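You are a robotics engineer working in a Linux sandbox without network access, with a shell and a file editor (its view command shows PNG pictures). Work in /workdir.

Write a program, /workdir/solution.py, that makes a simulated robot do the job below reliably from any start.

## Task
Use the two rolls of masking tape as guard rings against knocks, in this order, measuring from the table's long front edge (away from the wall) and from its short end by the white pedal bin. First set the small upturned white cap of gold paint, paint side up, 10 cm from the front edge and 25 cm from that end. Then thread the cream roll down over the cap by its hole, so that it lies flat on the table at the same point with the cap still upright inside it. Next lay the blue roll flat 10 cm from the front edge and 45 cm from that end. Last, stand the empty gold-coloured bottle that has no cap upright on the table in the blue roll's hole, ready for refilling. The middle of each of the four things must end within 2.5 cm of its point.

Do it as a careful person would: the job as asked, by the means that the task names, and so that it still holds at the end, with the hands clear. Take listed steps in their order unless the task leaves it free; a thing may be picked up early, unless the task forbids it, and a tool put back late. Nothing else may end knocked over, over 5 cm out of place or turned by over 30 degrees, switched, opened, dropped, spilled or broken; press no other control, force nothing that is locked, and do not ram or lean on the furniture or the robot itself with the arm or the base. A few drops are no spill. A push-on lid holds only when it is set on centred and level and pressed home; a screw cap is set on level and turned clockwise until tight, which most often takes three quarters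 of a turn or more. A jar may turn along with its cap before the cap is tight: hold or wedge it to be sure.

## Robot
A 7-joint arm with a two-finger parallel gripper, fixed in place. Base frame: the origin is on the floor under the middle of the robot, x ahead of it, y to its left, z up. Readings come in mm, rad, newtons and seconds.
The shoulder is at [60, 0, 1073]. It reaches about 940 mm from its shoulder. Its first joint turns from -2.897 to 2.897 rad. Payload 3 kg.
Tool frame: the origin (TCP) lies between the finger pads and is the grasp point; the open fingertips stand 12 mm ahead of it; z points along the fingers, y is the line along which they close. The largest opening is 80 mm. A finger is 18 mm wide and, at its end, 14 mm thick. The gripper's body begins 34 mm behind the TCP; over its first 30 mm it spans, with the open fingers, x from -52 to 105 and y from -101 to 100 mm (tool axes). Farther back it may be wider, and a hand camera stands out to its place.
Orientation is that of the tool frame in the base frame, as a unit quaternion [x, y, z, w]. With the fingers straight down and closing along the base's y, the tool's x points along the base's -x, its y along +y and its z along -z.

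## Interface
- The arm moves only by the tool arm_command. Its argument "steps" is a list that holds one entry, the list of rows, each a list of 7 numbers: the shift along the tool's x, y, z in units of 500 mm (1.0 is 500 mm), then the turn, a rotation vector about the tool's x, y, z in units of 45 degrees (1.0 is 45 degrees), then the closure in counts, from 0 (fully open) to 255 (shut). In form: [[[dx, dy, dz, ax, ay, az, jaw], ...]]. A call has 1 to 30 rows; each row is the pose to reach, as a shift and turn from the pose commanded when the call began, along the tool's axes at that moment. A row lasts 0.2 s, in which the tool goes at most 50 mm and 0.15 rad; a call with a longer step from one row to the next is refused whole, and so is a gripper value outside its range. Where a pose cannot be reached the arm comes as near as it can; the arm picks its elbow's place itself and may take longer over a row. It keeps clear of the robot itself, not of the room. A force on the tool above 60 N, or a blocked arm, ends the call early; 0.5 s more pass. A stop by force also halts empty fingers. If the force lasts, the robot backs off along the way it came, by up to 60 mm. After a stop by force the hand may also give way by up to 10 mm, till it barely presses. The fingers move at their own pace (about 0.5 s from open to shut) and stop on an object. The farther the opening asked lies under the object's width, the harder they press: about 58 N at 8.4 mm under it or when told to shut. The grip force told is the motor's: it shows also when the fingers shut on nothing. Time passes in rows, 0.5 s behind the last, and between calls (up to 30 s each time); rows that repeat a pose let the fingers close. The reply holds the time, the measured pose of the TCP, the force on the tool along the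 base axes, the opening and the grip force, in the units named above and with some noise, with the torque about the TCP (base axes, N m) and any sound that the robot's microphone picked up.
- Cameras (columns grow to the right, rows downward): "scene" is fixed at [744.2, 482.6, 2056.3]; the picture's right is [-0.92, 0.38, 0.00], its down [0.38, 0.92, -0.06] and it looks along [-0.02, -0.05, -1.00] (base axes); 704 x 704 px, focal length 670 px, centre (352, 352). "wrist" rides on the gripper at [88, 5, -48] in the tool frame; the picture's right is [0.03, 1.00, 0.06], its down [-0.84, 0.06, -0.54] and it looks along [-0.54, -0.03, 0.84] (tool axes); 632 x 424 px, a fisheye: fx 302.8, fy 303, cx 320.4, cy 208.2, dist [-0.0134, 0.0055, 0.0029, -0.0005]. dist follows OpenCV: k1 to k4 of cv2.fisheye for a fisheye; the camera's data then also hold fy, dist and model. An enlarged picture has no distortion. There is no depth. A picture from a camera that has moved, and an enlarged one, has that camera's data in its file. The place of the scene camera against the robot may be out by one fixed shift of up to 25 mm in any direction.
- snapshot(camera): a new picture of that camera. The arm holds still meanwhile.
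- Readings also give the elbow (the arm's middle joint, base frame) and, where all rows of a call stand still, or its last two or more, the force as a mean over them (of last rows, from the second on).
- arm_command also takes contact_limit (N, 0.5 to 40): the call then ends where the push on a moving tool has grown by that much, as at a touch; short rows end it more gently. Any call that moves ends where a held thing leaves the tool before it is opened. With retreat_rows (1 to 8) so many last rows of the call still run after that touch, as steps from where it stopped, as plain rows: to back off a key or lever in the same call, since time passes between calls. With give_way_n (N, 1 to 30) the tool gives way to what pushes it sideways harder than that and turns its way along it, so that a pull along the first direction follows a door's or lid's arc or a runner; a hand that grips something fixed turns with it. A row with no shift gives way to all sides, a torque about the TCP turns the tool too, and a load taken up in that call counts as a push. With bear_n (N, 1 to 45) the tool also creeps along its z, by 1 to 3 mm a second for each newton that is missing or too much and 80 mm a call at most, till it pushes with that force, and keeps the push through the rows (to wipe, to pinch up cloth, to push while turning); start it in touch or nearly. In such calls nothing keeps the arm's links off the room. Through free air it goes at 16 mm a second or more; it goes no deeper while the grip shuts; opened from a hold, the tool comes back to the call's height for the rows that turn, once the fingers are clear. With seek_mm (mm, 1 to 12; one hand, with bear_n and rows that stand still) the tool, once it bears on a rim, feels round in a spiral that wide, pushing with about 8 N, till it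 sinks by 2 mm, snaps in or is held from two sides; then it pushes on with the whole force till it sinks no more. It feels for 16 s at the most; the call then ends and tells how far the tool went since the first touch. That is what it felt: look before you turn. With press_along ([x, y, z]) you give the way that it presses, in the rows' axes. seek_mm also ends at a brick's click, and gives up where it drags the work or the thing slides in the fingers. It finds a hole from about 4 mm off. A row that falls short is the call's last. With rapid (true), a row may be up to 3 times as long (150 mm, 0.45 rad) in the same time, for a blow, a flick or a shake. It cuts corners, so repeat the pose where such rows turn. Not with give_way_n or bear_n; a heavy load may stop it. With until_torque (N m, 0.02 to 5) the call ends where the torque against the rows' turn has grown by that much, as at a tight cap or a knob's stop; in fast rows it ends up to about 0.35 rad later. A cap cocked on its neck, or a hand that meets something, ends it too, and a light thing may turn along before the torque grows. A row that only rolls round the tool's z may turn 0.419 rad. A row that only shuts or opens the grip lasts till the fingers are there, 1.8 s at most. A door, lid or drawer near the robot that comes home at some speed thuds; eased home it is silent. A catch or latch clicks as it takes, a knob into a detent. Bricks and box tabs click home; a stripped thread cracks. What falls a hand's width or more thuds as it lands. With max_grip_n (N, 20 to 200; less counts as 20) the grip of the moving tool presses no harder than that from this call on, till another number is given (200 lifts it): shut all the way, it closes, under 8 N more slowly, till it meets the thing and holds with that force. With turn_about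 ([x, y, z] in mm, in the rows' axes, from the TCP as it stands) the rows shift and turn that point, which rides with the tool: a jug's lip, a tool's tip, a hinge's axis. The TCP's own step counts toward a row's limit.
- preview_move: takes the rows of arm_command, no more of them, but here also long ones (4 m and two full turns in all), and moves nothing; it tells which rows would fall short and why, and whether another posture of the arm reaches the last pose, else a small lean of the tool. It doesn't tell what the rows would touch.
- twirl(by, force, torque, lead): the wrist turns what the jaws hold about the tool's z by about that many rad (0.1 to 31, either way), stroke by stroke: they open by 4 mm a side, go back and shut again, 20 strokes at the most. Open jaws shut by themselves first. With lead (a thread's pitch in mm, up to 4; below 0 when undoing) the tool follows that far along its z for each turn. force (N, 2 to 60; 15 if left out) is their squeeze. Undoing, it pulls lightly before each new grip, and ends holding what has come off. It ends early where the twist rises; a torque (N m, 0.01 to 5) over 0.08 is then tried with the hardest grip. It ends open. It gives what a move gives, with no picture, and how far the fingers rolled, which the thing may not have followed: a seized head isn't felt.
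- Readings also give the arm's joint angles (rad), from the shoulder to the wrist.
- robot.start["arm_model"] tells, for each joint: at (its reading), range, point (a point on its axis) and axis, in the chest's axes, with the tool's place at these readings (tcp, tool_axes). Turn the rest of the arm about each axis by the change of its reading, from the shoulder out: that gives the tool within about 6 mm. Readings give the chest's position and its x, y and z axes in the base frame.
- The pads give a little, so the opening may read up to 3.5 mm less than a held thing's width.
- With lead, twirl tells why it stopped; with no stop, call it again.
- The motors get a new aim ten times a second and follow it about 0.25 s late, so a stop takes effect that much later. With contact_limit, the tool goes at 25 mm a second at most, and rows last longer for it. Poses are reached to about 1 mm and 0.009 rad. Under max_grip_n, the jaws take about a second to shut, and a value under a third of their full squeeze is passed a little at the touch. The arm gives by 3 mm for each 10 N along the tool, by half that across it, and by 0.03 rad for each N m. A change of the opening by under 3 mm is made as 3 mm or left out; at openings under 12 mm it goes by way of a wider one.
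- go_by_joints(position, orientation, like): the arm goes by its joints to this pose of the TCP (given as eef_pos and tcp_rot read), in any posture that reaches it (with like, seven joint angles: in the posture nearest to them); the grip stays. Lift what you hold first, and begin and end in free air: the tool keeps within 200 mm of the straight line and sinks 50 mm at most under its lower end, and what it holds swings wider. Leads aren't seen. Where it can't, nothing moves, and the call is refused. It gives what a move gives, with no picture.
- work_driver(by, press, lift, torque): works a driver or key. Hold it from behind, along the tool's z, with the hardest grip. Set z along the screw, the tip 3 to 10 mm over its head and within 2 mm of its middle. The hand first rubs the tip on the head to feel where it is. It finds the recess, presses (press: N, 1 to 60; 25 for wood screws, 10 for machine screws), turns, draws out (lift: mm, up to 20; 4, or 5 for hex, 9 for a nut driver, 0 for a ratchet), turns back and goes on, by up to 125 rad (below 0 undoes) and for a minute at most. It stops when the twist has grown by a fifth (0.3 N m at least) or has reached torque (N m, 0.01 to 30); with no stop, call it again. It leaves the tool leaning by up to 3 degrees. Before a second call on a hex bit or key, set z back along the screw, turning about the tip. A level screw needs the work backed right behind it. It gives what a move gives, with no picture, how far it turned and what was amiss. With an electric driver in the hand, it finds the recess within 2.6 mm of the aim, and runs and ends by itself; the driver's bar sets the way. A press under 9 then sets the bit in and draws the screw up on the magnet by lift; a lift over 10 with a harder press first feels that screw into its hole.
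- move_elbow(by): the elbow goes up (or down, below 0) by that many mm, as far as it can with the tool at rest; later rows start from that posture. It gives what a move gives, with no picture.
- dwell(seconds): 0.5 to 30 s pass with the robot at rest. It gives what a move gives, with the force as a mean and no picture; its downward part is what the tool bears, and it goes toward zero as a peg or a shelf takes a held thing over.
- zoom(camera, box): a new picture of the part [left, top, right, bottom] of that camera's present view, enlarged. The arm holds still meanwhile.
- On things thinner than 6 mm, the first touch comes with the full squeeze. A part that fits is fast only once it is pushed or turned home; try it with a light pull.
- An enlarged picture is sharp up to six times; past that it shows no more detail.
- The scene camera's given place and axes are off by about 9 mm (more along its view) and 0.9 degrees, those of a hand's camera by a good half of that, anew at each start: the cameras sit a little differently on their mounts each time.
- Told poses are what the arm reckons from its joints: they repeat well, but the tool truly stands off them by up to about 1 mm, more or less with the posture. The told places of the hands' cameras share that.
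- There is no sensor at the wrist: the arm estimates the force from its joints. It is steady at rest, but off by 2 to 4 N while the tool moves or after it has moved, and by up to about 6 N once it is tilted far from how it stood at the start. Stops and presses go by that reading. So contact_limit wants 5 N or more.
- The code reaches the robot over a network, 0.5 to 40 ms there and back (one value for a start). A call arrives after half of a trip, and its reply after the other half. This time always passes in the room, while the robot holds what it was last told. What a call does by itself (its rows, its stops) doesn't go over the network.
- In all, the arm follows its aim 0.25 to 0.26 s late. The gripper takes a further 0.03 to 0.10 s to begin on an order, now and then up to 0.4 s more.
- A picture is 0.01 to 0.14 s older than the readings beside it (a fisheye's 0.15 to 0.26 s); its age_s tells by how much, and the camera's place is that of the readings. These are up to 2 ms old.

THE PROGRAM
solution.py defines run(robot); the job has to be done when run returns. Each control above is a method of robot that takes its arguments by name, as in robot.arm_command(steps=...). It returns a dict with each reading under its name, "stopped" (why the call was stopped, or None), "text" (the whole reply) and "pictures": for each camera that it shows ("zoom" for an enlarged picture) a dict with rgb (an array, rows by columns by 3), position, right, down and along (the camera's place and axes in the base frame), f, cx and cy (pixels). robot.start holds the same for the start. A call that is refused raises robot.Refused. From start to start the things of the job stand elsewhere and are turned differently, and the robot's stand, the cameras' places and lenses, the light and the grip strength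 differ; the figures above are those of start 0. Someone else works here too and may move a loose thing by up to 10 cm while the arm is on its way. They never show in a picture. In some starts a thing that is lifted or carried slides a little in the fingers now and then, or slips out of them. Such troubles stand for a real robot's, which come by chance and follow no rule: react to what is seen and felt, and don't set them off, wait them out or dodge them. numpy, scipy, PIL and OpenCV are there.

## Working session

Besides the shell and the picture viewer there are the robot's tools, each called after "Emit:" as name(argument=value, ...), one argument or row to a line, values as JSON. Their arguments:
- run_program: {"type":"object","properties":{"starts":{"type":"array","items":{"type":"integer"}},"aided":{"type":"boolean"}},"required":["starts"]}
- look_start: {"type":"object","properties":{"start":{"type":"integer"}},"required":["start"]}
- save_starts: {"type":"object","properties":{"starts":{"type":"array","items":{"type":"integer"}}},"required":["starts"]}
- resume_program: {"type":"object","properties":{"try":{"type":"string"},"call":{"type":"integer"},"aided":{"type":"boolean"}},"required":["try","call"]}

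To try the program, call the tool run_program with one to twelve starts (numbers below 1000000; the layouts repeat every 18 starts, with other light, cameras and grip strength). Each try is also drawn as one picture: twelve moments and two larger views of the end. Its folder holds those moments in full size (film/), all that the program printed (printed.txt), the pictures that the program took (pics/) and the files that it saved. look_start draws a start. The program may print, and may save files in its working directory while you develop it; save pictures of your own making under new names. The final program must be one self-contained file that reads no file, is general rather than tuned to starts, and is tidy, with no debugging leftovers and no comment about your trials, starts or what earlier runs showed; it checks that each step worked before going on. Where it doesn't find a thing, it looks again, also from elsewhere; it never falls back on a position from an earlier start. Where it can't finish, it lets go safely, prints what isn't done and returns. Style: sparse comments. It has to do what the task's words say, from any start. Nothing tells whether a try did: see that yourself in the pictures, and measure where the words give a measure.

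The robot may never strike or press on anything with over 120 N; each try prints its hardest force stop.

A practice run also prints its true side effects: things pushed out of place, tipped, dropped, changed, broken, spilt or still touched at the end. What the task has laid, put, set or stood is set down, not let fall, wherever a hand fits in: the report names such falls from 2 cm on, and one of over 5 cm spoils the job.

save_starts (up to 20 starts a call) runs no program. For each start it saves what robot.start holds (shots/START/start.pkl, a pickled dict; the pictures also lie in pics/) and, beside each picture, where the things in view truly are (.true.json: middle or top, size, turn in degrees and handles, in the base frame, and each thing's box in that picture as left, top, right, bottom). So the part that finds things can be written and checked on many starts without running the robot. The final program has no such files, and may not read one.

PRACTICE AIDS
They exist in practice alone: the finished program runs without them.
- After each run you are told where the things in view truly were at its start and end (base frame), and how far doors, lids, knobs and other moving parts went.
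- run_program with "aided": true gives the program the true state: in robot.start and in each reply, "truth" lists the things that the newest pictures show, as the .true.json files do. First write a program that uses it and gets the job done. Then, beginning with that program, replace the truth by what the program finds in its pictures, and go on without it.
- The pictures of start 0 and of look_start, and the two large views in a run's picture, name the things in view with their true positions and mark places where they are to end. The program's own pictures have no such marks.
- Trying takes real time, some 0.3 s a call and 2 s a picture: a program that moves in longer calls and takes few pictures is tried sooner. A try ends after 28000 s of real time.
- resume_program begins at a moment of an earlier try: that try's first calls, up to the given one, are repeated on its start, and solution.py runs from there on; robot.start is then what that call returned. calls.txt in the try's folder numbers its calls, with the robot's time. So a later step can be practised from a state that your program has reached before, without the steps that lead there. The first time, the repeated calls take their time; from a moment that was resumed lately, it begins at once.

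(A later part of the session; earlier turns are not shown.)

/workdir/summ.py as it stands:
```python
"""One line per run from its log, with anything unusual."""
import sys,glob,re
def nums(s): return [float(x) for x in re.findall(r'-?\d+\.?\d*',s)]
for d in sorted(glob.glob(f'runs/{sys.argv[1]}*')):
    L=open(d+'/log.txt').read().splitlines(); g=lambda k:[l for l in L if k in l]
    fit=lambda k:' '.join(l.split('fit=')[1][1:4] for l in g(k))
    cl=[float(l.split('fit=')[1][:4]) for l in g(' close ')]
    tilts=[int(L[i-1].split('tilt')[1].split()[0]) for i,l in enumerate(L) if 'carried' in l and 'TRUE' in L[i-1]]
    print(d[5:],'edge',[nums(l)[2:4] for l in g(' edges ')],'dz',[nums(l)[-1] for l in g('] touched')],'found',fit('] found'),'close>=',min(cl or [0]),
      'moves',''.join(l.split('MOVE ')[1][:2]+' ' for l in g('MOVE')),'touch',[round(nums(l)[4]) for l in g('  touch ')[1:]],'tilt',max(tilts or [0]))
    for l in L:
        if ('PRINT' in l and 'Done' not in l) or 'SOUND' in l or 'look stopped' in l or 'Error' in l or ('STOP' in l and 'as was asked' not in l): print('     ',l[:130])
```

Emit:
run_program(
  starts=[2,3,6,9,10,11,12,14,15,16,17,31],
  aided=true,
)

```text
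start 2: the program ran to its end; ended at 222 s after 130 calls; force stops 0; side effects: none; picture: runs/006_start2/film.png
truly, at the start (base frame, mm): upturned cap of gold paint middle [488.0, 476.0, 764.0], turned 91.0 degrees; bare front strip top [883.0, 408.0, 755.0], turned 2.0 degrees; masking tape middle [138.0, 451.0, 768.0], turned -82.0 degrees; masking tape middle [674.0, 392.0, 768.0], turned -67.0 degrees; empty uncapped paint bottle middle [601.0, 501.0, 803.0], turned 23.0 degrees
truly, at the end (base frame, mm): upturned cap of gold paint middle [353.0, 362.0, 764.0], turned 97.0 degrees; bare front strip top [883.0, 408.0, 755.0], turned 2.0 degrees; masking tape middle [343.0, 362.0, 768.0], turned -78.0 degrees; masking tape middle [553.0, 372.0, 768.0], turned -63.0 degrees; empty uncapped paint bottle middle [552.0, 371.0, 803.0], turned 23.0 degrees; turntable plate middle [497.0, 632.0, 798.0], turned to -0.0 degrees (shut 0.0, open 360.0); turntable stand middle [497.0, 632.0, 772.0], turned 24.0 degrees; white mixing cup middle [670.0, 613.0, 771.0], turned -43.0 degrees; stubby yellow brush middle [251.0, 590.0, 761.0], turned 21.0 degrees; gold paint bottle cap middle [639.0, 776.0, 847.0], turned 48.0 degrees; fine black brush middle [269.0, 659.0, 758.0], turned -10.0 degrees; gold paint bottle middle [639.0, 776.0, 803.0], turned 48.0 degrees; rinse jar middle [557.0, 787.0, 800.0], turned 0.0 degrees; blue mixing cup middle [446.0, 772.0, 771.0], turned -21.0 degrees
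truly, parts that move: turntable plate turns from 0 (shut) to 360 (open) degrees: -0 at the start, -0 to -0 on the way, -0 at the end
Starting again with the cream roll: it slipped.
Done: the cap stands in the cream roll and the bottle in the blue roll, each at its point.

start 3: the program ran to its end; ended at 203 s after 112 calls; force stops 0; side effects: none; picture: runs/006_start3/film.png
truly, at the start (base frame, mm): upturned cap of gold paint middle [544.0, 460.0, 771.0], turned 50.0 degrees; bare front strip top [846.0, 437.0, 761.0], turned 0.0 degrees; masking tape middle [163.0, 528.0, 774.0], turned -44.0 degrees; masking tape middle [757.0, 434.0, 774.0], turned -33.0 degrees; empty uncapped paint bottle middle [384.0, 528.0, 809.0], turned -87.0 degrees; wooden stir stick middle [254.0, 608.0, 762.0], turned -2.0 degrees; turntable plate middle [477.0, 681.0, 804.0], turned to 0.0 degrees (shut 0.0, open 360.0); stubby yellow brush middle [153.0, 636.0, 768.0], turned -6.0 degrees; turntable stand middle [477.0, 681.0, 778.0], turned -22.0 degrees; white mixing cup middle [598.0, 618.0, 778.0], turned -7.0 degrees; fine black brush middle [227.0, 715.0, 764.0], turned -5.0 degrees; wide red brush middle [214.0, 758.0, 766.0], turned 3.0 degrees
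truly, at the end (base frame, mm): upturned cap of gold paint middle [320.0, 410.0, 771.0], turned -9.0 degrees; bare front strip top [846.0, 437.0, 761.0], turned 0.0 degrees; masking tape middle [319.0, 401.0, 774.0], turned -44.0 degrees; masking tape middle [515.0, 409.0, 774.0], turned -33.0 degrees; empty uncapped paint bottle middle [516.0, 410.0, 809.0], turned -88.0 degrees; white mixing cup middle [598.0, 618.0, 778.0], turned -7.0 degrees; turntable plate middle [477.0, 681.0, 804.0], turned to 0.0 degrees (shut 0.0, open 360.0); turntable stand middle [477.0, 681.0, 778.0], turned -22.0 degrees; wooden stir stick middle [254.0, 608.0, 762.0], turned -2.0 degrees; gold paint bottle cap middle [590.0, 825.0, 853.0], turned 40.0 degrees; fine black brush middle [227.0, 715.0, 764.0], turned -5.0 degrees; gold paint bottle middle [590.0, 825.0, 809.0], turned 40.0 degrees; blue mixing cup middle [377.0, 808.0, 778.0], turned 8.0 degrees
truly, parts that move: turntable plate turns from 0 (shut) to 360 (open) degrees: 0 at the start, 0 to 0 on the way, 0 at the end
Done: the cap stands in the cream roll and the bottle in the blue roll, each at its point.

start 6: the program ran to its end; ended at 233 s after 133 calls; force stops 0; side effects: none; picture: runs/006_start6/film.png
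truly, at the start (base frame, mm): upturned cap of gold paint middle [412.0, 470.0, 764.0], turned 143.0 degrees; bare front strip top [808.0, 412.0, 755.0], turned 1.0 degrees; masking tape middle [104.0, 505.0, 768.0], turned 27.0 degrees; masking tape middle [499.0, 419.0, 768.0], turned -88.0 degrees; empty uncapped paint bottle middle [619.0, 519.0, 803.0], turned -59.0 degrees; wooden stir stick middle [199.0, 559.0, 756.0], turned -39.0 degrees; stubby yellow brush middle [215.0, 639.0, 761.0], turned 4.0 degrees; turntable plate middle [440.0, 647.0, 798.0], turned to 0.0 degrees (shut 0.0, open 360.0); turntable stand middle [440.0, 647.0, 772.0], turned 10.0 degrees; fine black brush middle [172.0, 680.0, 758.0], turned 0.0 degrees; white mixing cup middle [601.0, 592.0, 771.0], turned -54.0 degrees
truly, at the end (base frame, mm): upturned cap of gold paint middle [278.0, 377.0, 764.0], turned 143.0 degrees; bare front strip top [808.0, 412.0, 755.0], turned 1.0 degrees; masking tape middle [272.0, 371.0, 768.0], turned 12.0 degrees; masking tape middle [477.0, 380.0, 768.0], turned -104.0 degrees; empty uncapped paint bottle middle [476.0, 379.0, 803.0], turned -59.0 degrees; turntable plate middle [440.0, 647.0, 798.0], turned to 0.0 degrees (shut 0.0, open 360.0); white mixing cup middle [601.0, 592.0, 771.0], turned -54.0 degrees; turntable stand middle [440.0, 647.0, 772.0], turned 10.0 degrees; wooden stir stick middle [199.0, 559.0, 756.0], turned -39.0 degrees; stubby yellow brush middle [215.0, 639.0, 761.0], turned 4.0 degrees; gold paint bottle cap middle [546.0, 790.0, 847.0], turned -31.0 degrees; gold paint bottle middle [546.0, 790.0, 803.0], turned -31.0 degrees; fine black brush middle [172.0, 680.0, 758.0], turned 0.0 degrees
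truly, parts that move: turntable plate turns from 0 (shut) to 360 (open) degrees: 0 at the start, 0 to 0 on the way, 0 at the end
Starting again with the cream roll: it slipped.
Done: the cap stands in the cream roll and the bottle in the blue roll, each at its point.

start 9: the program ran to its end; ended at 197 s after 110 calls; force stops 0; side effects: none; picture: runs/006_start9/film.png
truly, at the start (base frame, mm): upturned cap of gold paint middle [477.0, 421.0, 775.0], turned 72.0 degrees; bare front strip top [868.0, 461.0, 766.0], turned 2.0 degrees; masking tape middle [213.0, 517.0, 778.0], turned 173.0 degrees; masking tape middle [616.0, 466.0, 778.0], turned 83.0 degrees; empty uncapped paint bottle middle [339.0, 557.0, 813.0], turned 162.0 degrees; wooden stir stick middle [262.0, 622.0, 766.0], turned -18.0 degrees; stubby yellow brush middle [241.0, 661.0, 772.0], turned -2.0 degrees; fine black brush middle [270.0, 731.0, 768.0], turned 4.0 degrees; turntable plate middle [482.0, 688.0, 808.0], turned to 0.0 degrees (shut 0.0, open 360.0); turntable stand middle [482.0, 688.0, 783.0], turned 36.0 degrees; wide red brush middle [250.0, 773.0, 771.0], turned 11.0 degrees; blue mixing cup middle [403.0, 805.0, 782.0], turned -47.0 degrees
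truly, at the end (base frame, mm): upturned cap of gold paint middle [341.0, 422.0, 775.0], turned 21.0 degrees; bare front strip top [868.0, 461.0, 766.0], turned 2.0 degrees; masking tape middle [347.0, 415.0, 778.0], turned -173.0 degrees; masking tape middle [540.0, 427.0, 778.0], turned 54.0 degrees; empty uncapped paint bottle middle [541.0, 425.0, 813.0], turned 162.0 degrees; turntable plate middle [482.0, 688.0, 808.0], turned to 0.0 degrees (shut 0.0, open 360.0); turntable stand middle [482.0, 688.0, 783.0], turned 36.0 degrees; white mixing cup middle [660.0, 669.0, 782.0], turned -9.0 degrees; wooden stir stick middle [262.0, 622.0, 766.0], turned -18.0 degrees; stubby yellow brush middle [241.0, 661.0, 772.0], turned -2.0 degrees; gold paint bottle cap middle [610.0, 844.0, 858.0], turned 52.0 degrees; blue mixing cup middle [403.0, 805.0, 782.0], turned -47.0 degrees; fine black brush middle [270.0, 731.0, 768.0], turned 4.0 degrees; gold paint bottle middle [610.0, 844.0, 814.0], turned 52.0 degrees
truly, parts that move: turntable plate turns from 0 (shut) to 360 (open) degrees: 0 at the start, 0 to 0 on the way, 0 at the end
Done: the cap stands in the cream roll and the bottle in the blue roll, each at its point.

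start 10: the program ran to its end; ended at 212 s after 112 calls; force stops 0; side effects: none; picture: runs/006_start10/film.png
truly, at the start (base frame, mm): upturned cap of gold paint middle [447.0, 471.0, 779.0], turned -141.0 degrees; bare front strip top [760.0, 451.0, 769.0], turned 6.0 degrees; masking tape middle [56.0, 448.0, 782.0], turned 35.0 degrees; masking tape middle [597.0, 500.0, 782.0], turned 52.0 degrees; empty uncapped paint bottle middle [601.0, 355.0, 817.0], turned -125.0 degrees; turntable plate middle [359.0, 645.0, 812.0], turned to -0.0 degrees (shut 0.0, open 360.0); turntable stand middle [359.0, 645.0, 786.0], turned -51.0 degrees; wooden stir stick middle [141.0, 518.0, 770.0], turned -18.0 degrees; stubby yellow brush middle [140.0, 603.0, 776.0], turned -19.0 degrees; white mixing cup middle [532.0, 645.0, 786.0], turned 66.0 degrees; gold paint bottle cap middle [489.0, 800.0, 861.0], turned -31.0 degrees; rinse jar middle [371.0, 793.0, 814.0], turned -14.0 degrees; fine black brush middle [80.0, 663.0, 772.0], turned 15.0 degrees
truly, at the end (base frame, mm): upturned cap of gold paint middle [237.0, 371.0, 779.0], turned -142.0 degrees; bare front strip top [760.0, 451.0, 769.0], turned 6.0 degrees; masking tape middle [233.0, 362.0, 782.0], turned 20.0 degrees; masking tape middle [434.0, 389.0, 782.0], turned 47.0 degrees; empty uncapped paint bottle middle [434.0, 387.0, 817.0], turned -125.0 degrees; turntable plate middle [359.0, 645.0, 812.0], turned to -0.0 degrees (shut 0.0, open 360.0); turntable stand middle [359.0, 645.0, 786.0], turned -51.0 degrees; white mixing cup middle [532.0, 645.0, 786.0], turned 66.0 degrees; wooden stir stick middle [141.0, 518.0, 770.0], turned -18.0 degrees; stubby yellow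 brush middle [140.0, 603.0, 776.0], turned -19.0 degrees; gold paint bottle cap middle [489.0, 800.0, 861.0], turned -31.0 degrees; rinse jar middle [371.0, 793.0, 814.0], turned -14.0 degrees; gold paint bottle middle [489.0, 800.0, 817.0], turned -31.0 degrees
truly, parts that move: turntable plate turns from 0 (shut) to 360 (open) degrees: -0 at the start, -0 to -0 on the way, -0 at the end
Done: the cap stands in the cream roll and the bottle in the blue roll, each at its point.

start 11: the program ran to its end; ended at 440 s after 333 calls; force stops 0; side effects: spent bottle broken; picture: runs/006_start11/film.png
truly, at the start (base frame, mm): upturned cap of gold paint middle [547.0, 417.0, 776.0], turned -179.0 degrees; bare front strip top [815.0, 421.0, 766.0], turned 2.0 degrees; masking tape middle [189.0, 489.0, 778.0], turned -63.0 degrees; masking tape middle [716.0, 422.0, 778.0], turned 159.0 degrees; empty uncapped paint bottle middle [618.0, 530.0, 814.0], turned 71.0 degrees
truly, at the end (base frame, mm): upturned cap of gold paint middle [277.0, 382.0, 776.0], turned -163.0 degrees; bare front strip top [815.0, 421.0, 766.0], turned 2.0 degrees; masking tape middle [271.0, 382.0, 778.0], turned -36.0 degrees; masking tape middle [482.0, 383.0, 778.0], turned 159.0 degrees; empty uncapped paint bottle middle [618.0, 530.0, 814.0], turned 72.0 degrees; white mixing cup middle [570.0, 709.0, 783.0], turned 43.0 degrees; turntable plate middle [444.0, 647.0, 809.0], turned to 0.0 degrees (shut 0.0, open 360.0); black timer case middle [760.0, 689.0, 810.0], turned -37.0 degrees; turntable stand middle [444.0, 647.0, 783.0], turned 5.0 degrees; gold paint bottle cap middle [561.0, 786.0, 858.0], turned -12.0 degrees; gold paint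 bottle middle [561.0, 786.0, 814.0], turned -12.0 degrees; small blue brush middle [917.0, 681.0, 770.0], turned 116.0 degrees; rinse jar middle [423.0, 841.0, 811.0], turned -54.0 degrees; turquoise paint bottle cap middle [550.0, 943.0, 858.0], turned -19.0 degrees; turquoise paint bottle middle [550.0, 943.0, 814.0], turned -19.0 degrees; cream rosette middle [1034.0, 555.0, 769.0], turned 19.0 degrees
truly, parts that move: turntable plate turns from 0 (shut) to 360 (open) degrees: 0 at the start, 0 to 0 on the way, 0 at the end
Starting again with the cream roll: it slipped.
Starting again with the bottle: the fingers did not close on it properly.
Starting again with the bottle: the fingers did not close on it properly.
Starting again with the bottle: the bottle is not where it was.
Starting again with the bottle: the bottle is not where it was.
Starting again with the bottle: the bottle is not where it was.
Starting again with the bottle: the bottle is not where it was.
Starting again with the bottle: the bottle is not where it was.
Starting again with the bottle: the bottle is not where it was.
Starting again with the bottle: the bottle is not where it was.
Starting again with the bottle: the bottle is not where it was.
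Starting again with the bottle: the bottle is not where it was.
Starting again with the bottle: the bottle is not where it was.
Starting again with the bottle: the bottle is not where it was.
Starting again with the bottle: the bottle is not where it was.
Starting again with the bottle: the bottle is not where it was.
Starting again with the bottle: the bottle is not where it was.
Starting again with the bottle: the bottle is not where it was.
Starting again with the bottle: the bottle is not where it was.
Starting again with the bottle: the bottle is not where it was.
Starting again with the bottle: the bottle is not where it was.
Stopped: too many attempts. Not done: bottle.

start 12: the program ran to its end; ended at 200 s after 110 calls; force stops 0; side effects: none; picture: runs/006_start12/film.png
truly, at the start (base frame, mm): upturned cap of gold paint middle [567.0, 349.0, 776.0], turned 137.0 degrees; bare front strip top [857.0, 412.0, 767.0], turned -2.0 degrees; masking tape middle [173.0, 491.0, 779.0], turned 12.0 degrees; masking tape middle [708.0, 376.0, 779.0], turned 98.0 degrees; empty uncapped paint bottle middle [411.0, 369.0, 815.0], turned -107.0 degrees
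truly, at the end (base frame, mm): upturned cap of gold paint middle [326.0, 404.0, 776.0], turned 108.0 degrees; bare front strip top [857.0, 412.0, 767.0], turned -2.0 degrees; masking tape middle [320.0, 399.0, 779.0], turned -93.0 degrees; masking tape middle [528.0, 396.0, 779.0], turned 141.0 degrees; empty uncapped paint bottle middle [530.0, 398.0, 815.0], turned -107.0 degrees; turntable plate middle [496.0, 665.0, 810.0], turned to 0.0 degrees (shut 0.0, open 360.0); turntable stand middle [496.0, 665.0, 784.0], turned -1.0 degrees; wooden stir stick middle [283.0, 576.0, 768.0], turned 61.0 degrees; white mixing cup middle [614.0, 701.0, 783.0], turned 45.0 degrees; gold paint bottle cap middle [613.0, 789.0, 859.0], turned 26.0 degrees; stubby yellow brush middle [232.0, 617.0, 773.0], turned 27.0 degrees; gold paint bottle middle [613.0, 789.0, 815.0], turned 26.0 degrees; fine black brush middle [275.0, 702.0, 770.0], turned -3.0 degrees; black timer case middle [820.0, 684.0, 812.0], turned -41.0 degrees
truly, parts that move: turntable plate turns from 0 (shut) to 360 (open) degrees: 0 at the start, 0 to 0 on the way, 0 at the end
Done: the cap stands in the cream roll and the bottle in the blue roll, each at its point.

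start 14: the program ran to its end; ended at 201 s after 110 calls; force stops 0; side effects: none; picture: runs/006_start14/film.png
truly, at the start (base frame, mm): upturned cap of gold paint middle [598.0, 344.0, 774.0], turned -1.0 degrees; bare front strip top [874.0, 342.0, 765.0], turned -2.0 degrees; masking tape middle [244.0, 453.0, 777.0], turned -64.0 degrees; masking tape middle [797.0, 364.0, 777.0], turned -80.0 degrees; empty uncapped paint bottle middle [383.0, 473.0, 813.0], turned -176.0 degrees; wooden stir stick middle [279.0, 551.0, 766.0], turned -6.0 degrees; stubby yellow brush middle [231.0, 594.0, 771.0], turned -9.0 degrees; fine black brush middle [254.0, 643.0, 768.0], turned -3.0 degrees; wide red brush middle [264.0, 682.0, 770.0], turned -3.0 degrees; turntable plate middle [518.0, 608.0, 808.0], turned to 0.0 degrees (shut 0.0, open 360.0); turntable stand middle [518.0, 608.0, 782.0], turned 9.0 degrees; sponge middle [282.0, 777.0, 781.0]; white mixing cup middle [607.0, 535.0, 782.0], turned 55.0 degrees; blue mixing cup middle [448.0, 780.0, 782.0], turned -1.0 degrees; rinse jar middle [543.0, 731.0, 810.0], turned -38.0 degrees; sanding block middle [170.0, 821.0, 780.0], turned 93.0 degrees
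truly, at the end (base frame, mm): upturned cap of gold paint middle [342.0, 336.0, 774.0], turned -47.0 degrees; bare front strip top [874.0, 342.0, 765.0], turned -2.0 degrees; masking tape middle [346.0, 327.0, 777.0], turned -66.0 degrees; masking tape middle [543.0, 327.0, 777.0], turned -95.0 degrees; empty uncapped paint bottle middle [542.0, 329.0, 813.0], turned -176.0 degrees; white mixing cup middle [607.0, 535.0, 782.0], turned 55.0 degrees; turntable plate middle [518.0, 608.0, 808.0], turned to 0.0 degrees (shut 0.0, open 360.0); turntable stand middle [518.0, 608.0, 782.0], turned 9.0 degrees; wooden stir stick middle [279.0, 551.0, 766.0], turned -6.0 degrees; gold paint bottle cap middle [638.0, 721.0, 857.0], turned 44.0 degrees; rinse jar middle [543.0, 731.0, 810.0], turned -38.0 degrees; gold paint bottle middle [638.0, 721.0, 813.0], turned 44.0 degrees; stubby yellow brush middle [231.0, 594.0, 771.0], turned -9.0 degrees; fine black brush middle [254.0, 643.0, 768.0], turned -3.0 degrees
truly, parts that move: turntable plate turns from 0 (shut) to 360 (open) degrees: 0 at the start, 0 to 0 on the way, 0 at the end
Done: the cap stands in the cream roll and the bottle in the blue roll, each at its point.

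start 15: the program ran to its end; ended at 229 s after 125 calls; force stops 0; side effects: spent bottle broken; picture: runs/006_start15/film.png
truly, at the start (base frame, mm): upturned cap of gold paint middle [621.0, 353.0, 770.0], turned -149.0 degrees; bare front strip top [901.0, 352.0, 761.0], turned -5.0 degrees; masking tape middle [222.0, 489.0, 773.0], turned -42.0 degrees; masking tape middle [768.0, 393.0, 773.0], turned 73.0 degrees; empty uncapped paint bottle middle [446.0, 510.0, 809.0], turned 63.0 degrees
truly, at the end (base frame, mm): upturned cap of gold paint middle [372.0, 368.0, 770.0], turned -150.0 degrees; bare front strip top [901.0, 352.0, 761.0], turned -5.0 degrees; masking tape middle [362.0, 367.0, 773.0], turned -44.0 degrees; masking tape middle [570.0, 354.0, 773.0], turned 72.0 degrees; empty uncapped paint bottle middle [570.0, 356.0, 809.0], turned 63.0 degrees; turntable plate middle [557.0, 633.0, 804.0], turned to 0.0 degrees (shut 0.0, open 360.0); turntable stand middle [557.0, 633.0, 778.0], turned -20.0 degrees; white mixing cup middle [715.0, 647.0, 777.0], turned -46.0 degrees; wooden stir stick middle [324.0, 598.0, 762.0], turned 33.0 degrees; gold paint bottle cap middle [677.0, 748.0, 853.0], turned 14.0 degrees; gold paint bottle middle [677.0, 748.0, 809.0], turned 14.0 degrees; fine black brush middle [314.0, 671.0, 764.0], turned -12.0 degrees; rinse jar middle [559.0, 768.0, 806.0], turned 39.0 degrees; stubby yellow brush middle [245.0, 606.0, 767.0], turned 23.0 degrees
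truly, parts that move: turntable plate turns from 0 (shut) to 360 (open) degrees: 0 at the start, 0 to 0 on the way, 0 at the end
Starting again with the cream roll: the cream roll is not where it was.
Done: the cap stands in the cream roll and the bottle in the blue roll, each at its point.

start 16: the program ran to its end; ended at 203 s after 112 calls; force stops 0; side effects: none; picture: runs/006_start16/film.png
truly, at the start (base frame, mm): upturned cap of gold paint middle [547.0, 591.0, 763.0], turned -91.0 degrees; bare front strip top [824.0, 504.0, 754.0], turned 6.0 degrees; masking tape middle [135.0, 517.0, 765.0], turned -171.0 degrees; masking tape middle [525.0, 483.0, 765.0], turned -137.0 degrees; empty uncapped paint bottle middle [685.0, 593.0, 801.0], turned 79.0 degrees
truly, at the end (base frame, mm): upturned cap of gold paint middle [301.0, 421.0, 763.0], turned -92.0 degrees; bare front strip top [824.0, 504.0, 754.0], turned 6.0 degrees; masking tape middle [301.0, 412.0, 765.0], turned -172.0 degrees; masking tape middle [500.0, 445.0, 765.0], turned -167.0 degrees; empty uncapped paint bottle middle [499.0, 443.0, 801.0], turned 79.0 degrees; turntable plate middle [420.0, 703.0, 796.0], turned to 0.0 degrees (shut 0.0, open 360.0); white mixing cup middle [607.0, 675.0, 770.0], turned 43.0 degrees; turntable stand middle [420.0, 703.0, 771.0], turned -6.0 degrees; stubby yellow brush middle [238.0, 645.0, 760.0], turned -21.0 degrees; gold paint bottle cap middle [544.0, 857.0, 846.0], turned 4.0 degrees; blue mixing cup middle [333.0, 797.0, 770.0], turned -54.0 degrees; wooden stir stick middle [147.0, 608.0, 754.0], turned -2.0 degrees; fine black brush middle [183.0, 708.0, 756.0], turned 1.0 degrees; gold paint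 bottle middle [544.0, 857.0, 802.0], turned 4.0 degrees
truly, parts that move: turntable plate turns from 0 (shut) to 360 (open) degrees: 0 at the start, 0 to 0 on the way, 0 at the end
Done: the cap stands in the cream roll and the bottle in the blue roll, each at its point.

start 17: the program ran to its end; ended at 201 s after 114 calls; force stops 0; side effects: none; picture: runs/006_start17/film.png
truly, at the start (base frame, mm): upturned cap of gold paint middle [392.0, 516.0, 779.0], turned -130.0 degrees; bare front strip top [814.0, 393.0, 770.0], turned -1.0 degrees; masking tape middle [264.0, 479.0, 782.0], turned 39.0 degrees; masking tape middle [787.0, 399.0, 782.0], turned -169.0 degrees; empty uncapped paint bottle middle [460.0, 531.0, 818.0], turned -150.0 degrees; wooden stir stick middle [125.0, 558.0, 771.0], turned -16.0 degrees; stubby yellow brush middle [184.0, 587.0, 776.0], turned -4.0 degrees; fine black brush middle [205.0, 672.0, 773.0], turned -8.0 degrees; wide red brush middle [163.0, 731.0, 775.0], turned -11.0 degrees; sanding block middle [145.0, 841.0, 785.0], turned 69.0 degrees; sponge middle [242.0, 831.0, 786.0]; turntable plate middle [435.0, 635.0, 812.0], turned to 0.0 degrees (shut 0.0, open 360.0); turntable stand middle [435.0, 635.0, 787.0], turned -2.0 degrees; blue mixing cup middle [368.0, 762.0, 786.0], turned -16.0 degrees
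truly, at the end (base frame, mm): upturned cap of gold paint middle [286.0, 377.0, 779.0], turned -99.0 degrees; bare front strip top [814.0, 393.0, 770.0], turned -1.0 degrees; masking tape middle [281.0, 369.0, 782.0], turned 39.0 degrees; masking tape middle [484.0, 371.0, 782.0], turned -157.0 degrees; empty uncapped paint bottle middle [483.0, 371.0, 818.0], turned -139.0 degrees; turntable plate middle [435.0, 635.0, 812.0], turned to 0.0 degrees (shut 0.0, open 360.0); white mixing cup middle [556.0, 608.0, 786.0], turned -42.0 degrees; turntable stand middle [435.0, 635.0, 787.0], turned -2.0 degrees; stubby yellow brush middle [184.0, 587.0, 776.0], turned -4.0 degrees; gold paint bottle cap middle [578.0, 765.0, 862.0], turned 4.0 degrees; gold paint bottle middle [578.0, 765.0, 818.0], turned 4.0 degrees; fine black brush middle [205.0, 672.0, 773.0], turned -8.0 degrees; blue mixing cup middle [368.0, 762.0, 786.0], turned -16.0 degrees; wooden stir stick middle [125.0, 558.0, 771.0], turned -16.0 degrees
truly, parts that move: turntable plate turns from 0 (shut) to 360 (open) degrees: 0 at the start, 0 to 0 on the way, 0 at the end
Done: the cap stands in the cream roll and the bottle in the blue roll, each at its point.

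start 31: the program ran to its end; ended at 256 s after 152 calls; force stops 0; side effects: none; picture: runs/006_start31/film.png
truly, at the start (base frame, mm): upturned cap of gold paint middle [359.0, 472.0, 769.0], turned -43.0 degrees; bare front strip top [782.0, 520.0, 759.0], turned 5.0 degrees; masking tape middle [247.0, 552.0, 772.0], turned 31.0 degrees; masking tape middle [788.0, 516.0, 772.0], turned 168.0 degrees; empty uncapped paint bottle middle [349.0, 581.0, 807.0], turned 52.0 degrees; wooden stir stick middle [87.0, 609.0, 760.0], turned -1.0 degrees; stubby yellow brush middle [132.0, 687.0, 766.0], turned 10.0 degrees
truly, at the end (base frame, mm): upturned cap of gold paint middle [255.0, 455.0, 769.0], turned -58.0 degrees; bare front strip top [782.0, 520.0, 759.0], turned 5.0 degrees; masking tape middle [252.0, 463.0, 772.0], turned 37.0 degrees; masking tape middle [455.0, 469.0, 772.0], turned 174.0 degrees; empty uncapped paint bottle middle [455.0, 469.0, 807.0], turned 52.0 degrees; white mixing cup middle [502.0, 690.0, 776.0], turned 61.0 degrees; turntable plate middle [382.0, 743.0, 802.0], turned to -0.0 degrees (shut 0.0, open 360.0); turntable stand middle [382.0, 743.0, 777.0], turned 47.0 degrees; gold paint bottle cap middle [498.0, 868.0, 852.0], turned 1.0 degrees; stubby yellow brush middle [132.0, 687.0, 766.0], turned 10.0 degrees; wooden stir stick middle [87.0, 609.0, 760.0], turned -1.0 degrees; blue mixing cup middle [333.0, 843.0, 776.0], turned 28.0 degrees; gold paint bottle middle [498.0, 868.0, 808.0], turned 1.0 degrees
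truly, parts that move: turntable plate turns from 0 (shut) to 360 (open) degrees: -0 at the start, -0 to -0 on the way, -0 at the end
Starting again with the cream roll: it slipped.
Starting again with the blue roll: it slipped.
Starting again with the blue roll: it slipped.
Done: the cap stands in the cream roll and the bottle in the blue roll, each at its point.
```

```bash
cd /workdir; python3 summ.py 006
```

```text
006_start10 edge [[3.33, 6.74]] dz [0.97] found .83 .96 .94 .88 close>= 0.78 moves ca cr bl bo  touch [0, 0, 0, 0] tilt 0Traceback (most recent call last):
  File "/workdir/summ.py", line 7, in <module>
    cl=[float(l.split('fit=')[1][:4]) for l in g(' close ')]
              ~~~~~~~~~~~~~~~^^^
IndexError: list index out of range
```

```bash
cd /workdir && ls && wc -l core.py devtail.py && cat summ.py && sed -n 1,400p core.py
```

```text
core.py
devtail.py
ed.py
mont.py
pic.py
pics
probe1.py
probe2.py
replay.py
runs
shots
solution.py
start0
summ.py
surv.pkl
t1.py
t2.py
t3.py
t4.py
t5.py
t6.py
v
vis.py
  982 core.py
   64 devtail.py
 1046 total
"""One line per run from its log, with anything unusual."""
import sys,glob,re
def nums(s): return [float(x) for x in re.findall(r'-?\d+\.?\d*',s)]
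for d in sorted(glob.glob(f'runs/{sys.argv[1]}*')):
    L=open(d+'/log.txt').read().splitlines(); g=lambda k:[l for l in L if k in l]
    fit=lambda k:' '.join(l.split('fit=')[1][1:4] for l in g(k))
    cl=[float(l.split('fit=')[1][:4]) for l in g(' close ')]
    tilts=[int(L[i-1].split('tilt')[1].split()[0]) for i,l in enumerate(L) if 'carried' in l and 'TRUE' in L[i-1]]
    print(d[5:],'edge',[nums(l)[2:4] for l in g(' edges ')],'dz',[nums(l)[-1] for l in g('] touched')],'found',fit('] found'),'close>=',min(cl or [0]),
      'moves',''.join(l.split('MOVE ')[1][:2]+' ' for l in g('MOVE')),'touch',[round(nums(l)[4]) for l in g('  touch ')[1:]],'tilt',max(tilts or [0]))
    for l in L:
        if ('PRINT' in l and 'Done' not in l) or 'SOUND' in l or 'look stopped' in l or 'Error' in l or ('STOP' in l and 'as was asked' not in l): print('     ',l[:130])
"""Put guard rings of masking tape round the cap of gold paint and the empty bottle.

Lengths are in mm, in the base frame. A pose is [x, y, z, yaw, lean x, lean y]: the fingers point
down, are turned by yaw and then lean towards the level vector lean, by its length in radians.
"""
import contextlib
import itertools
from dataclasses import dataclass, replace

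import cv2
import numpy as np
from numpy.linalg import norm
from scipy.optimize import least_squares
from scipy.spatial.transform import Rotation

# Thing, and its point as (from the short end, from the front edge).
STEPS = (("cap", (250, 100)), ("cream roll", (250, 100)), ("blue roll", (450, 100)), ("bottle", (450, 100)))
NEAR_ENOUGH = 18
ROUGH_TABLE_HEIGHT = 760
TRAVEL_HEIGHT = 150

SHOULDER = np.array([60.0, 0.0, 1073.0])
WRIST_REACH, WRIST_BACK, WRIST_SIDE = 706, 207, 88
YAW_MIDDLE, YAW_SPAN = np.radians(45), np.radians(140)
PAD_MIDDLE, FINGERTIP, FINGER_THICKNESS = 3, 12, 14.5

# Mixes of log red, green and blue.
BRIGHT, WHITE, PALE, BLUE = (0.4, 0.5, 0.1), (-0.5, 0, 1.3), (-0.6, 1.1, 0.5), (-0.7, 0, 0.7)


@dataclass(frozen=True)
class Kind:
    radius: float
    hole: float
    height: float
    rims: tuple  # circles on its top: (radius, colour mix, weight; above 0 if the mix rises outwards)
    contrast: float
    least_fit: float
    grip_depth: float
    grip_force: float


KINDS = {
    "cap": Kind(16.5, 0, 19, ((13, WHITE, 0.6), (16.3, WHITE, -0.4)), 0.05, 0.52, 3, 20),
    "cream roll": Kind(57, 38, 25.5, ((38, PALE, 0.5), (57.3, PALE, -0.5)), 0.04, 0.68, 0, 40),
    "blue roll": Kind(57, 38, 25.5, ((38, BRIGHT, 0.2), (42.3, BLUE, 0.5), (57.3, WHITE, -0.3)), 0.04, 0.65, 0, 40),
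    "bottle": Kind(18.5, 0, 96, ((12.2, BRIGHT, 1),), 0.15, 0.62, 28, 20),
}


class GiveUp(Exception):
    pass


class Setback(Exception):
    pass


# ---------------------------------------------------------------- geometry

def unit(angle):
    return np.stack([np.cos(angle), np.sin(angle)], -1)


def bearing(point):
    return np.arctan2(point[1] - SHOULDER[1], point[0] - SHOULDER[0])


def at_height(xy, z):
    xy = np.asarray(xy, float)
    return np.concatenate([xy, np.broadcast_to(z, xy.shape[:-1])[..., None]], -1)


def grid(middle, half, step):
    ticks = np.arange(-half, half + step / 2, step)
    return np.stack(np.meshgrid(ticks, ticks), -1) + middle


def circle(radius, count=36):
    return radius * unit(np.arange(count) * 2 * np.pi / count)


def swing(lean):
    return Rotation.from_rotvec([lean[1], -lean[0], 0]).as_matrix()


def lean_of(direction):
    level = max(norm(direction[:2]), 1e-9)
    return direction[:2] / level * np.arctan2(level, -direction[2])


def axes_of(pose):
    return swing(pose[4:]) @ Rotation.from_euler("z", pose[3]).as_matrix() @ np.diag([-1.0, 1.0, -1.0])


def pose_of(position, axes):
    """The yaw is unwrapped to lie within the travel of the last joint."""
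    lean = lean_of(axes[:, 2])
    ahead = swing(lean).T @ -axes[:, 0]
    middle = bearing(position) + YAW_MIDDLE
    yaw = middle + (np.arctan2(ahead[1], ahead[0]) - middle + np.pi) % (2 * np.pi) - np.pi
    return np.r_[position, yaw, lean]


def shifted(pose, xy=(0, 0), up=0):
    return pose + np.r_[xy, up, 0, 0, 0]


def reachable(pose):
    along = axes_of(pose)[:, 2]
    flange = pose[:3] - WRIST_BACK * along - SHOULDER
    stretch = np.hypot(flange @ along, norm(np.cross(flange, along)) - WRIST_SIDE)
    return 230 < stretch < WRIST_REACH and abs(pose[3] - bearing(pose) - YAW_MIDDLE) < YAW_SPAN


class Table:
    """u runs along the front edge from the bin's end, v from the front edge towards the wall."""

    def __init__(self, corner, angle, z):
        self.corner, self.angle, self.z = corner, angle, z
        self.axes = unit(np.array([angle, angle + np.pi / 2]))

    def to_base(self, uv):
        return self.corner + np.asarray(uv, float) @ self.axes

    def from_base(self, xy):
        return (xy - self.corner) @ self.axes.T


@dataclass
class Thing:
    name: str
    foot: np.ndarray
    scale: float = 1.0
    fit: float = 0.0

    def __post_init__(self):
        self.kind = KINDS[self.name]
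        self.xy = self.foot[:2]
        self.radius, self.hole, self.height = self.scale * np.array(
            [self.kind.radius, self.kind.hole, self.kind.height])
        self.top = self.foot + (0, 0, self.height)
        self.width = self.radius - self.hole if self.hole else 2 * self.radius
        self.seen = self.fit >= self.kind.least_fit

    def side_gaps(self, points):
        out = norm(points[..., :2] - self.xy, axis=-1)
        return np.maximum(np.maximum(out - self.radius, self.hole - out), 0)

    def gap(self, points):
        return np.hypot(self.side_gaps(points), np.maximum(points[..., 2] - self.top[2], 0)).min()

    def underside(self):
        return self.foot + at_height(np.vstack([circle(self.radius, 48), circle(self.hole)]), 0)


# ---------------------------------------------------------------- pictures

def blur(image, sigma):
    return cv2.GaussianBlur(np.asarray(image, np.float32), (0, 0), sigma)


def shrink(mask, size):
    return cv2.erode(mask.astype(np.uint8), np.ones((size, size)))


def disc(size):
    return cv2.getStructuringElement(cv2.MORPH_ELLIPSE, (size, size))


class Shot:
    """A picture with its camera. Given the arm, the parts that show the hand are left out."""

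    def __init__(self, picture, arm=None):
        self.rgb = np.asarray(picture["rgb"], np.float32)
        self.told_eye = np.array(picture["position"], float)
        self.told_axes = Rotation.from_matrix(
            np.column_stack([picture[k] for k in ("right", "down", "along")])).as_matrix()
        self.focal = np.array([picture["f"], picture.get("fy", picture["f"])], float)
        self.middle = np.array([picture["cx"], picture["cy"]], float) - 0.5
        self.dist = picture["dist"] if picture.get("model") == "fisheye" else None
        self.remount(arm.mount_error if arm else np.zeros(6))
        self.clear = np.ones(self.rgb.shape[:2], np.float32)
        if arm:
            self.clear[self.hidden_by(arm)] = 0

    def remount(self, error):
        self.eye = self.told_eye + self.told_axes @ error[:3]
        self.axes = self.told_axes @ Rotation.from_rotvec(error[3:]).as_matrix()

    def bend(self, angle):
        return 1 + np.polyval([*self.dist[::-1], 0], np.minimum(angle, 1.3) ** 2)

    def project(self, points):
        local = (points - self.eye) @ self.axes
        side, depth = local[..., :2], local[..., 2:]
        if self.dist is None:
            return side / np.maximum(depth, 1) * self.focal + self.middle
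        radius = np.maximum(np.hypot(side[..., :1], side[..., 1:]), 1e-9)
        angle = np.arctan2(radius, depth)
        return side * (angle * self.bend(angle) / radius) * self.focal + self.middle

    def local_rays(self, pixels):
        side = (pixels - self.middle) / self.focal
        radius = np.maximum(norm(side, axis=-1, keepdims=True), 1e-9)
        angle = np.arctan(radius) if self.dist is None else radius / self.bend(radius / self.bend(radius))
        return np.concatenate([side / radius * np.sin(angle), np.cos(angle)], -1)

    def hidden_by(self, arm):
        local = self.local_rays(np.indices(self.clear.shape)[::-1].transpose(1, 2, 0))
        hidden = shrink((local[..., 2] > np.cos(0.8)) | (blur(self.rgb.max(-1), 1) > 10), 11) == 0
        rays, eye = local @ self.axes.T @ arm.axes, (self.eye - arm.pose[:3]) @ arm.axes
        for x in (-12, 0, 12):
            hit = eye + rays * ((x - eye[0]) / np.minimum(rays[..., :1], -1e-6))
            out, z = np.abs(hit[..., 1]) - arm.opening / 2, hit[..., 2]
            hidden |= (z < -24) | ((z < 17) & (out > -5) & (out < 21 + np.clip(-z, 0, 12)))
        return hidden

    def sample(self, points):
        """The colours at a 2-D array of points, and which of them are in view."""
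        pixels = self.project(points).astype(np.float32)
        return (cv2.remap(self.rgb, pixels, None, cv2.INTER_LINEAR, borderMode=cv2.BORDER_REPLICATE),
                cv2.remap(self.clear, pixels, None, cv2.INTER_LINEAR) > 0.99)

    def weight(self, points):
        """Up to 1 where a level surface at these points is seen closely and squarely."""
        away = self.eye - points
        return np.clip(self.focal[0] * away[..., 2] / np.sum(away ** 2, -1), 0, 1).astype(np.float32) ** 2


# ---------------------------------------------------------------- the camera's mount and the table

def landmarks(shot, z, step=1.4):
    plane = at_height(grid(shot.eye[:2], 500, step), z)
    rgb, seen = shot.sample(plane)
    grey = np.log(rgb.mean(-1) + 10)
    grey = np.clip(128 + 130 * (grey - blur(grey, 25)), 0, 255).astype(np.uint8)
    marks, codes = cv2.SIFT_create(1500, contrastThreshold=0.02).detectAndCompute(grey, shrink(seen, 9))
    xy = plane[0, 0, :2] + step * np.array([m.pt for m in marks]).reshape(-1, 2)
    return shot.local_rays(shot.project(at_height(xy, z))), codes


def calibrate(shots, z, touched):
    """The hand camera's mounting error and the table's height, from marks seen in several shots.

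    z is the table's height: exact if it was touched, else only rough.
    """
    marks = [landmarks(shot, z) for shot in shots]
    pairs, local = [], []
    for i, j in itertools.combinations([k for k, (rays, _) in enumerate(marks) if len(rays) > 1], 2):
        for best, second in cv2.BFMatcher().knnMatch(marks[i][1], marks[j][1], k=2):
            if best.distance < 0.75 * second.distance and norm(shots[i].eye - shots[j].eye) > 50:
                pairs.append((i, j))
                local.append((marks[i][0][best.queryIdx], marks[j][0][best.trainIdx]))
    if len(pairs) < 60:
        raise Setback("the views have too little in common")
    pairs, local = np.array(pairs), np.array(local)
    told_eyes = np.array([shot.told_eye for shot in shots])[pairs]
    told_axes = np.array([shot.told_axes for shot in shots])[pairs]

    def triangulate(error):
        eyes = told_eyes + told_axes @ error[:3]
        rays = np.einsum("nkij,nkj->nki", told_axes, local @ Rotation.from_rotvec(error[3:]).as_matrix().T)
        base, normal = eyes[:, 1] - eyes[:, 0], np.cross(rays[:, 0], rays[:, 1])
        levers = np.cross(base[:, None], rays)
        depth = np.sum(levers[:, 1] * normal, 1) / np.sum(normal ** 2, 1)
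        return np.sum(base * normal, 1) / norm(levers, axis=(1, 2)), eyes[:, 0, 2] + rays[:, 0, 2] * depth

    def solve(start, good, gate, on_table=None):
        def residuals(error):
            miss, heights = triangulate(error)
            off_table = 0 if on_table is None else heights[on_table].mean() - z
            return np.r_[miss[good] * 4 / gate, error / spread, np.full(100, off_table)]

        return least_squares(residuals, start, loss="soft_l1", x_scale=spread).x

    spread = np.array([5, 5, 8, 0.01, 0.01, 0.01])
    error = np.zeros(6)
    miss, heights = triangulate(error)
    for gate in (0.06, 0.015, 0.006):
        good = (np.abs(miss) < gate) & (heights > -200) & (heights < z + 150)
        error = solve(error, good, gate)
        miss, heights = triangulate(error)
    on_table = max((good & (np.abs(heights - level) < 4) for level in z + np.arange(-60, 61)), key=np.sum)
    if on_table.sum() < 20:
        raise Setback("no table top is in view")
    if touched:
        return solve(error, good, gate, on_table), z
    return error, np.median(heights[on_table])


def agreements(shots, points):
    """For each shot, how well its texture at these points matches the others', and its weight."""
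    details, weights = [], []
    for shot in shots:
        rgb, seen = shot.sample(points)
        grey = np.log(rgb.mean(-1) + 10)
        detail = blur(grey, 0.8) - blur(grey, 2.5)
        details.append(detail / np.sqrt(blur(detail ** 2, 3) + 1e-5))
        weights.append(shrink(seen, 5) * np.sqrt(shot.weight(points)))
    total = sum(detail * weight for detail, weight in zip(details, weights))
    matches = []
    for detail, weight in zip(details, weights):
        rest = total - detail * weight
        matches.append(blur(detail * rest, 2.5) / np.sqrt(blur(detail ** 2, 2.5) * blur(rest ** 2, 2.5) + 1e-3))
    return np.array(matches), np.array(weights)


def agreement(shots, points):
    """Near 1 where the points lie on a real, textured surface."""
    matches, weights = agreements(shots, points)
    return np.sum(matches * weights, 0) / (weights.sum(0) + 1e-3) * (np.sum(weights > 0.15, 0) >= 3)


def rough_table(shots, z):
    """The table's near corner: where two straight borders of the surface at height z meet."""
    xy = grid(np.mean([shot.eye[:2] for shot in shots], 0), 700, 2.5)
    level = cv2.morphologyEx(np.uint8(agreement(shots, at_height(xy, z)) > 0.7), cv2.MORPH_OPEN, disc(11))
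    _, labels, stats, _ = cv2.connectedComponentsWithStats(level)
    areas = np.r_[0, stats[1:, cv2.CC_STAT_AREA]]
    if areas.max() < 5000:
        raise Setback("too little of the table top is in view")
    top = xy[labels == np.argmax(areas)][::3]
    angles = np.radians(np.arange(360))
    along = top @ unit(angles).T
    border = np.percentile(along, 1, axis=0)
    length = np.sum((along > border) & (along < border + 12), axis=0)
    corners = border[:, None] * unit(angles) + np.roll(border, -90)[:, None] * unit(angles + np.pi / 2)
    filled = np.array([np.sum(norm(top - corner, axis=1) < 100) for corner in corners])
    best = np.argmax(length * np.roll(length, -90) * filled * (norm(corners - SHOULDER[:2], axis=1) < 900))
    return Table(corners[best], angles[best], z)


def edge_fits(shots, table, axis, along, turns, shifts):
    """The strength of lines near the front edge (axis 0) or the end (axis 1), by turn and shift."""
    across = np.arange(-70, 71.0)
    sign = 1 - 2 * axis
    points = at_height(table.to_base(np.stack(np.meshgrid(along, across, indexing="ij"), -1)[..., ::sign]), table.z)
    total = count = 0
    for shot in shots:
        rgb, seen = shot.sample(points)
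        tones = np.log(rgb + 8) @ np.float32([BRIGHT, (1.5, -1.5, 0), (0, 1, -1)]).T
        slope = np.gradient(cv2.GaussianBlur(tones, (0, 0), sigmaX=1, sigmaY=2), axis=1)
        weight = shrink(seen, 9) * shot.weight(points)
        total, count = total + weight * np.tanh(norm(slope, axis=-1) / 0.1), count + weight
    lines = shifts + sign * turns[:, None] * along[:, None, None]
    return np.mean([np.interp(line, across, row) for line, row in zip(lines, total / (count + 0.01))], 0)


def exact_table(shots, table):
    turns, shifts = np.radians(np.arange(-3.5, 3.51, 0.05)), np.arange(-30, 30, 0.5)
    front = edge_fits(shots, table, 0, np.arange(20, 800, 4.0), turns, shifts)
    end = edge_fits(shots, table, 1, np.arange(20, 500, 4.0), turns, shifts)
    best = np.argmax(front.max(1) + 0.6 * end.max(1))
    note("edges", front[best].max() / np.median(front), end[best].max() / np.median(end), np.degrees(turns[best]), shifts[end[best].argmax()], shifts[front[best].argmax()])
    if min(fits[best].max() / np.median(fits) for fits in (front, end)) < 1.4:
        raise Setback("the table's edges are not clear")
    corner = table.to_base([shifts[end[best].argmax()], shifts[front[best].argmax()]])
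    return Table(corner, table.angle + turns[best], table.z)


class Clutter:
    """A height map of whatever else is on the table."""

    STEP, ORIGIN, SIZE = 3.0, np.array([-60, -60]), (350, 190)

    def __init__(self, shots, table, things):
        self.table = table
        uv = self.ORIGIN + self.STEP * np.indices(self.SIZE).T
        xy = table.to_base(uv)
        matches, weights = agreements(shots, at_height(xy, table.z))
        bare = [shrink((match > 0.8) & (weight > 0.15), 3) for match, weight in zip(matches, weights)]
        levels = np.arange(0, 121, 4, dtype=np.float32)
        fits = []
        for level in levels:
            # Nothing stands where cameras see through to the bare table.
            behind = [s.eye[:2] + (xy - s.eye[:2]) / (1 - level / (s.eye[2] - table.z)) for s in shots]
            through = sum(self.lookup(mask, spots) for mask, spots in zip(bare, behind))
            fits.append(agreement(shots, at_height(xy, table.z + level)) * ((through < 2) | (level < 16)))
        known = np.max(fits, 0) > 0.7
        heights = cv2.morphologyEx(levels[np.argmax(fits, 0)] * known, cv2.MORPH_OPEN, disc(3))
        other = (uv.min(-1) > 0) & np.all([norm(xy - t.xy, axis=-1) > t.radius + 14 for t in things], 0)
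        self.solid = heights * other
        self.doubtful = cv2.dilate(np.where(known, heights, np.float32(20)) * other, disc(7))

    def lookup(self, image, xy):
        cells = np.round((self.table.from_base(xy) - self.ORIGIN) / self.STEP).astype(int)
        cells = np.clip(cells, 0, np.array(self.SIZE) - 1)
        return image[cells[..., 1], cells[..., 0]]

    def depth(self, image, points):
        return max(0.0, np.max(self.lookup(image, points[..., :2]) + self.table.z - points[..., 2]))

    def cost(self, points):
        return 4 * self.depth(self.solid, points) + 0.5 * self.depth(self.doubtful, points - (0, 0, 4))


# ---------------------------------------------------------------- finding the things

def rim_fits(thing, shots, reach, step):
```

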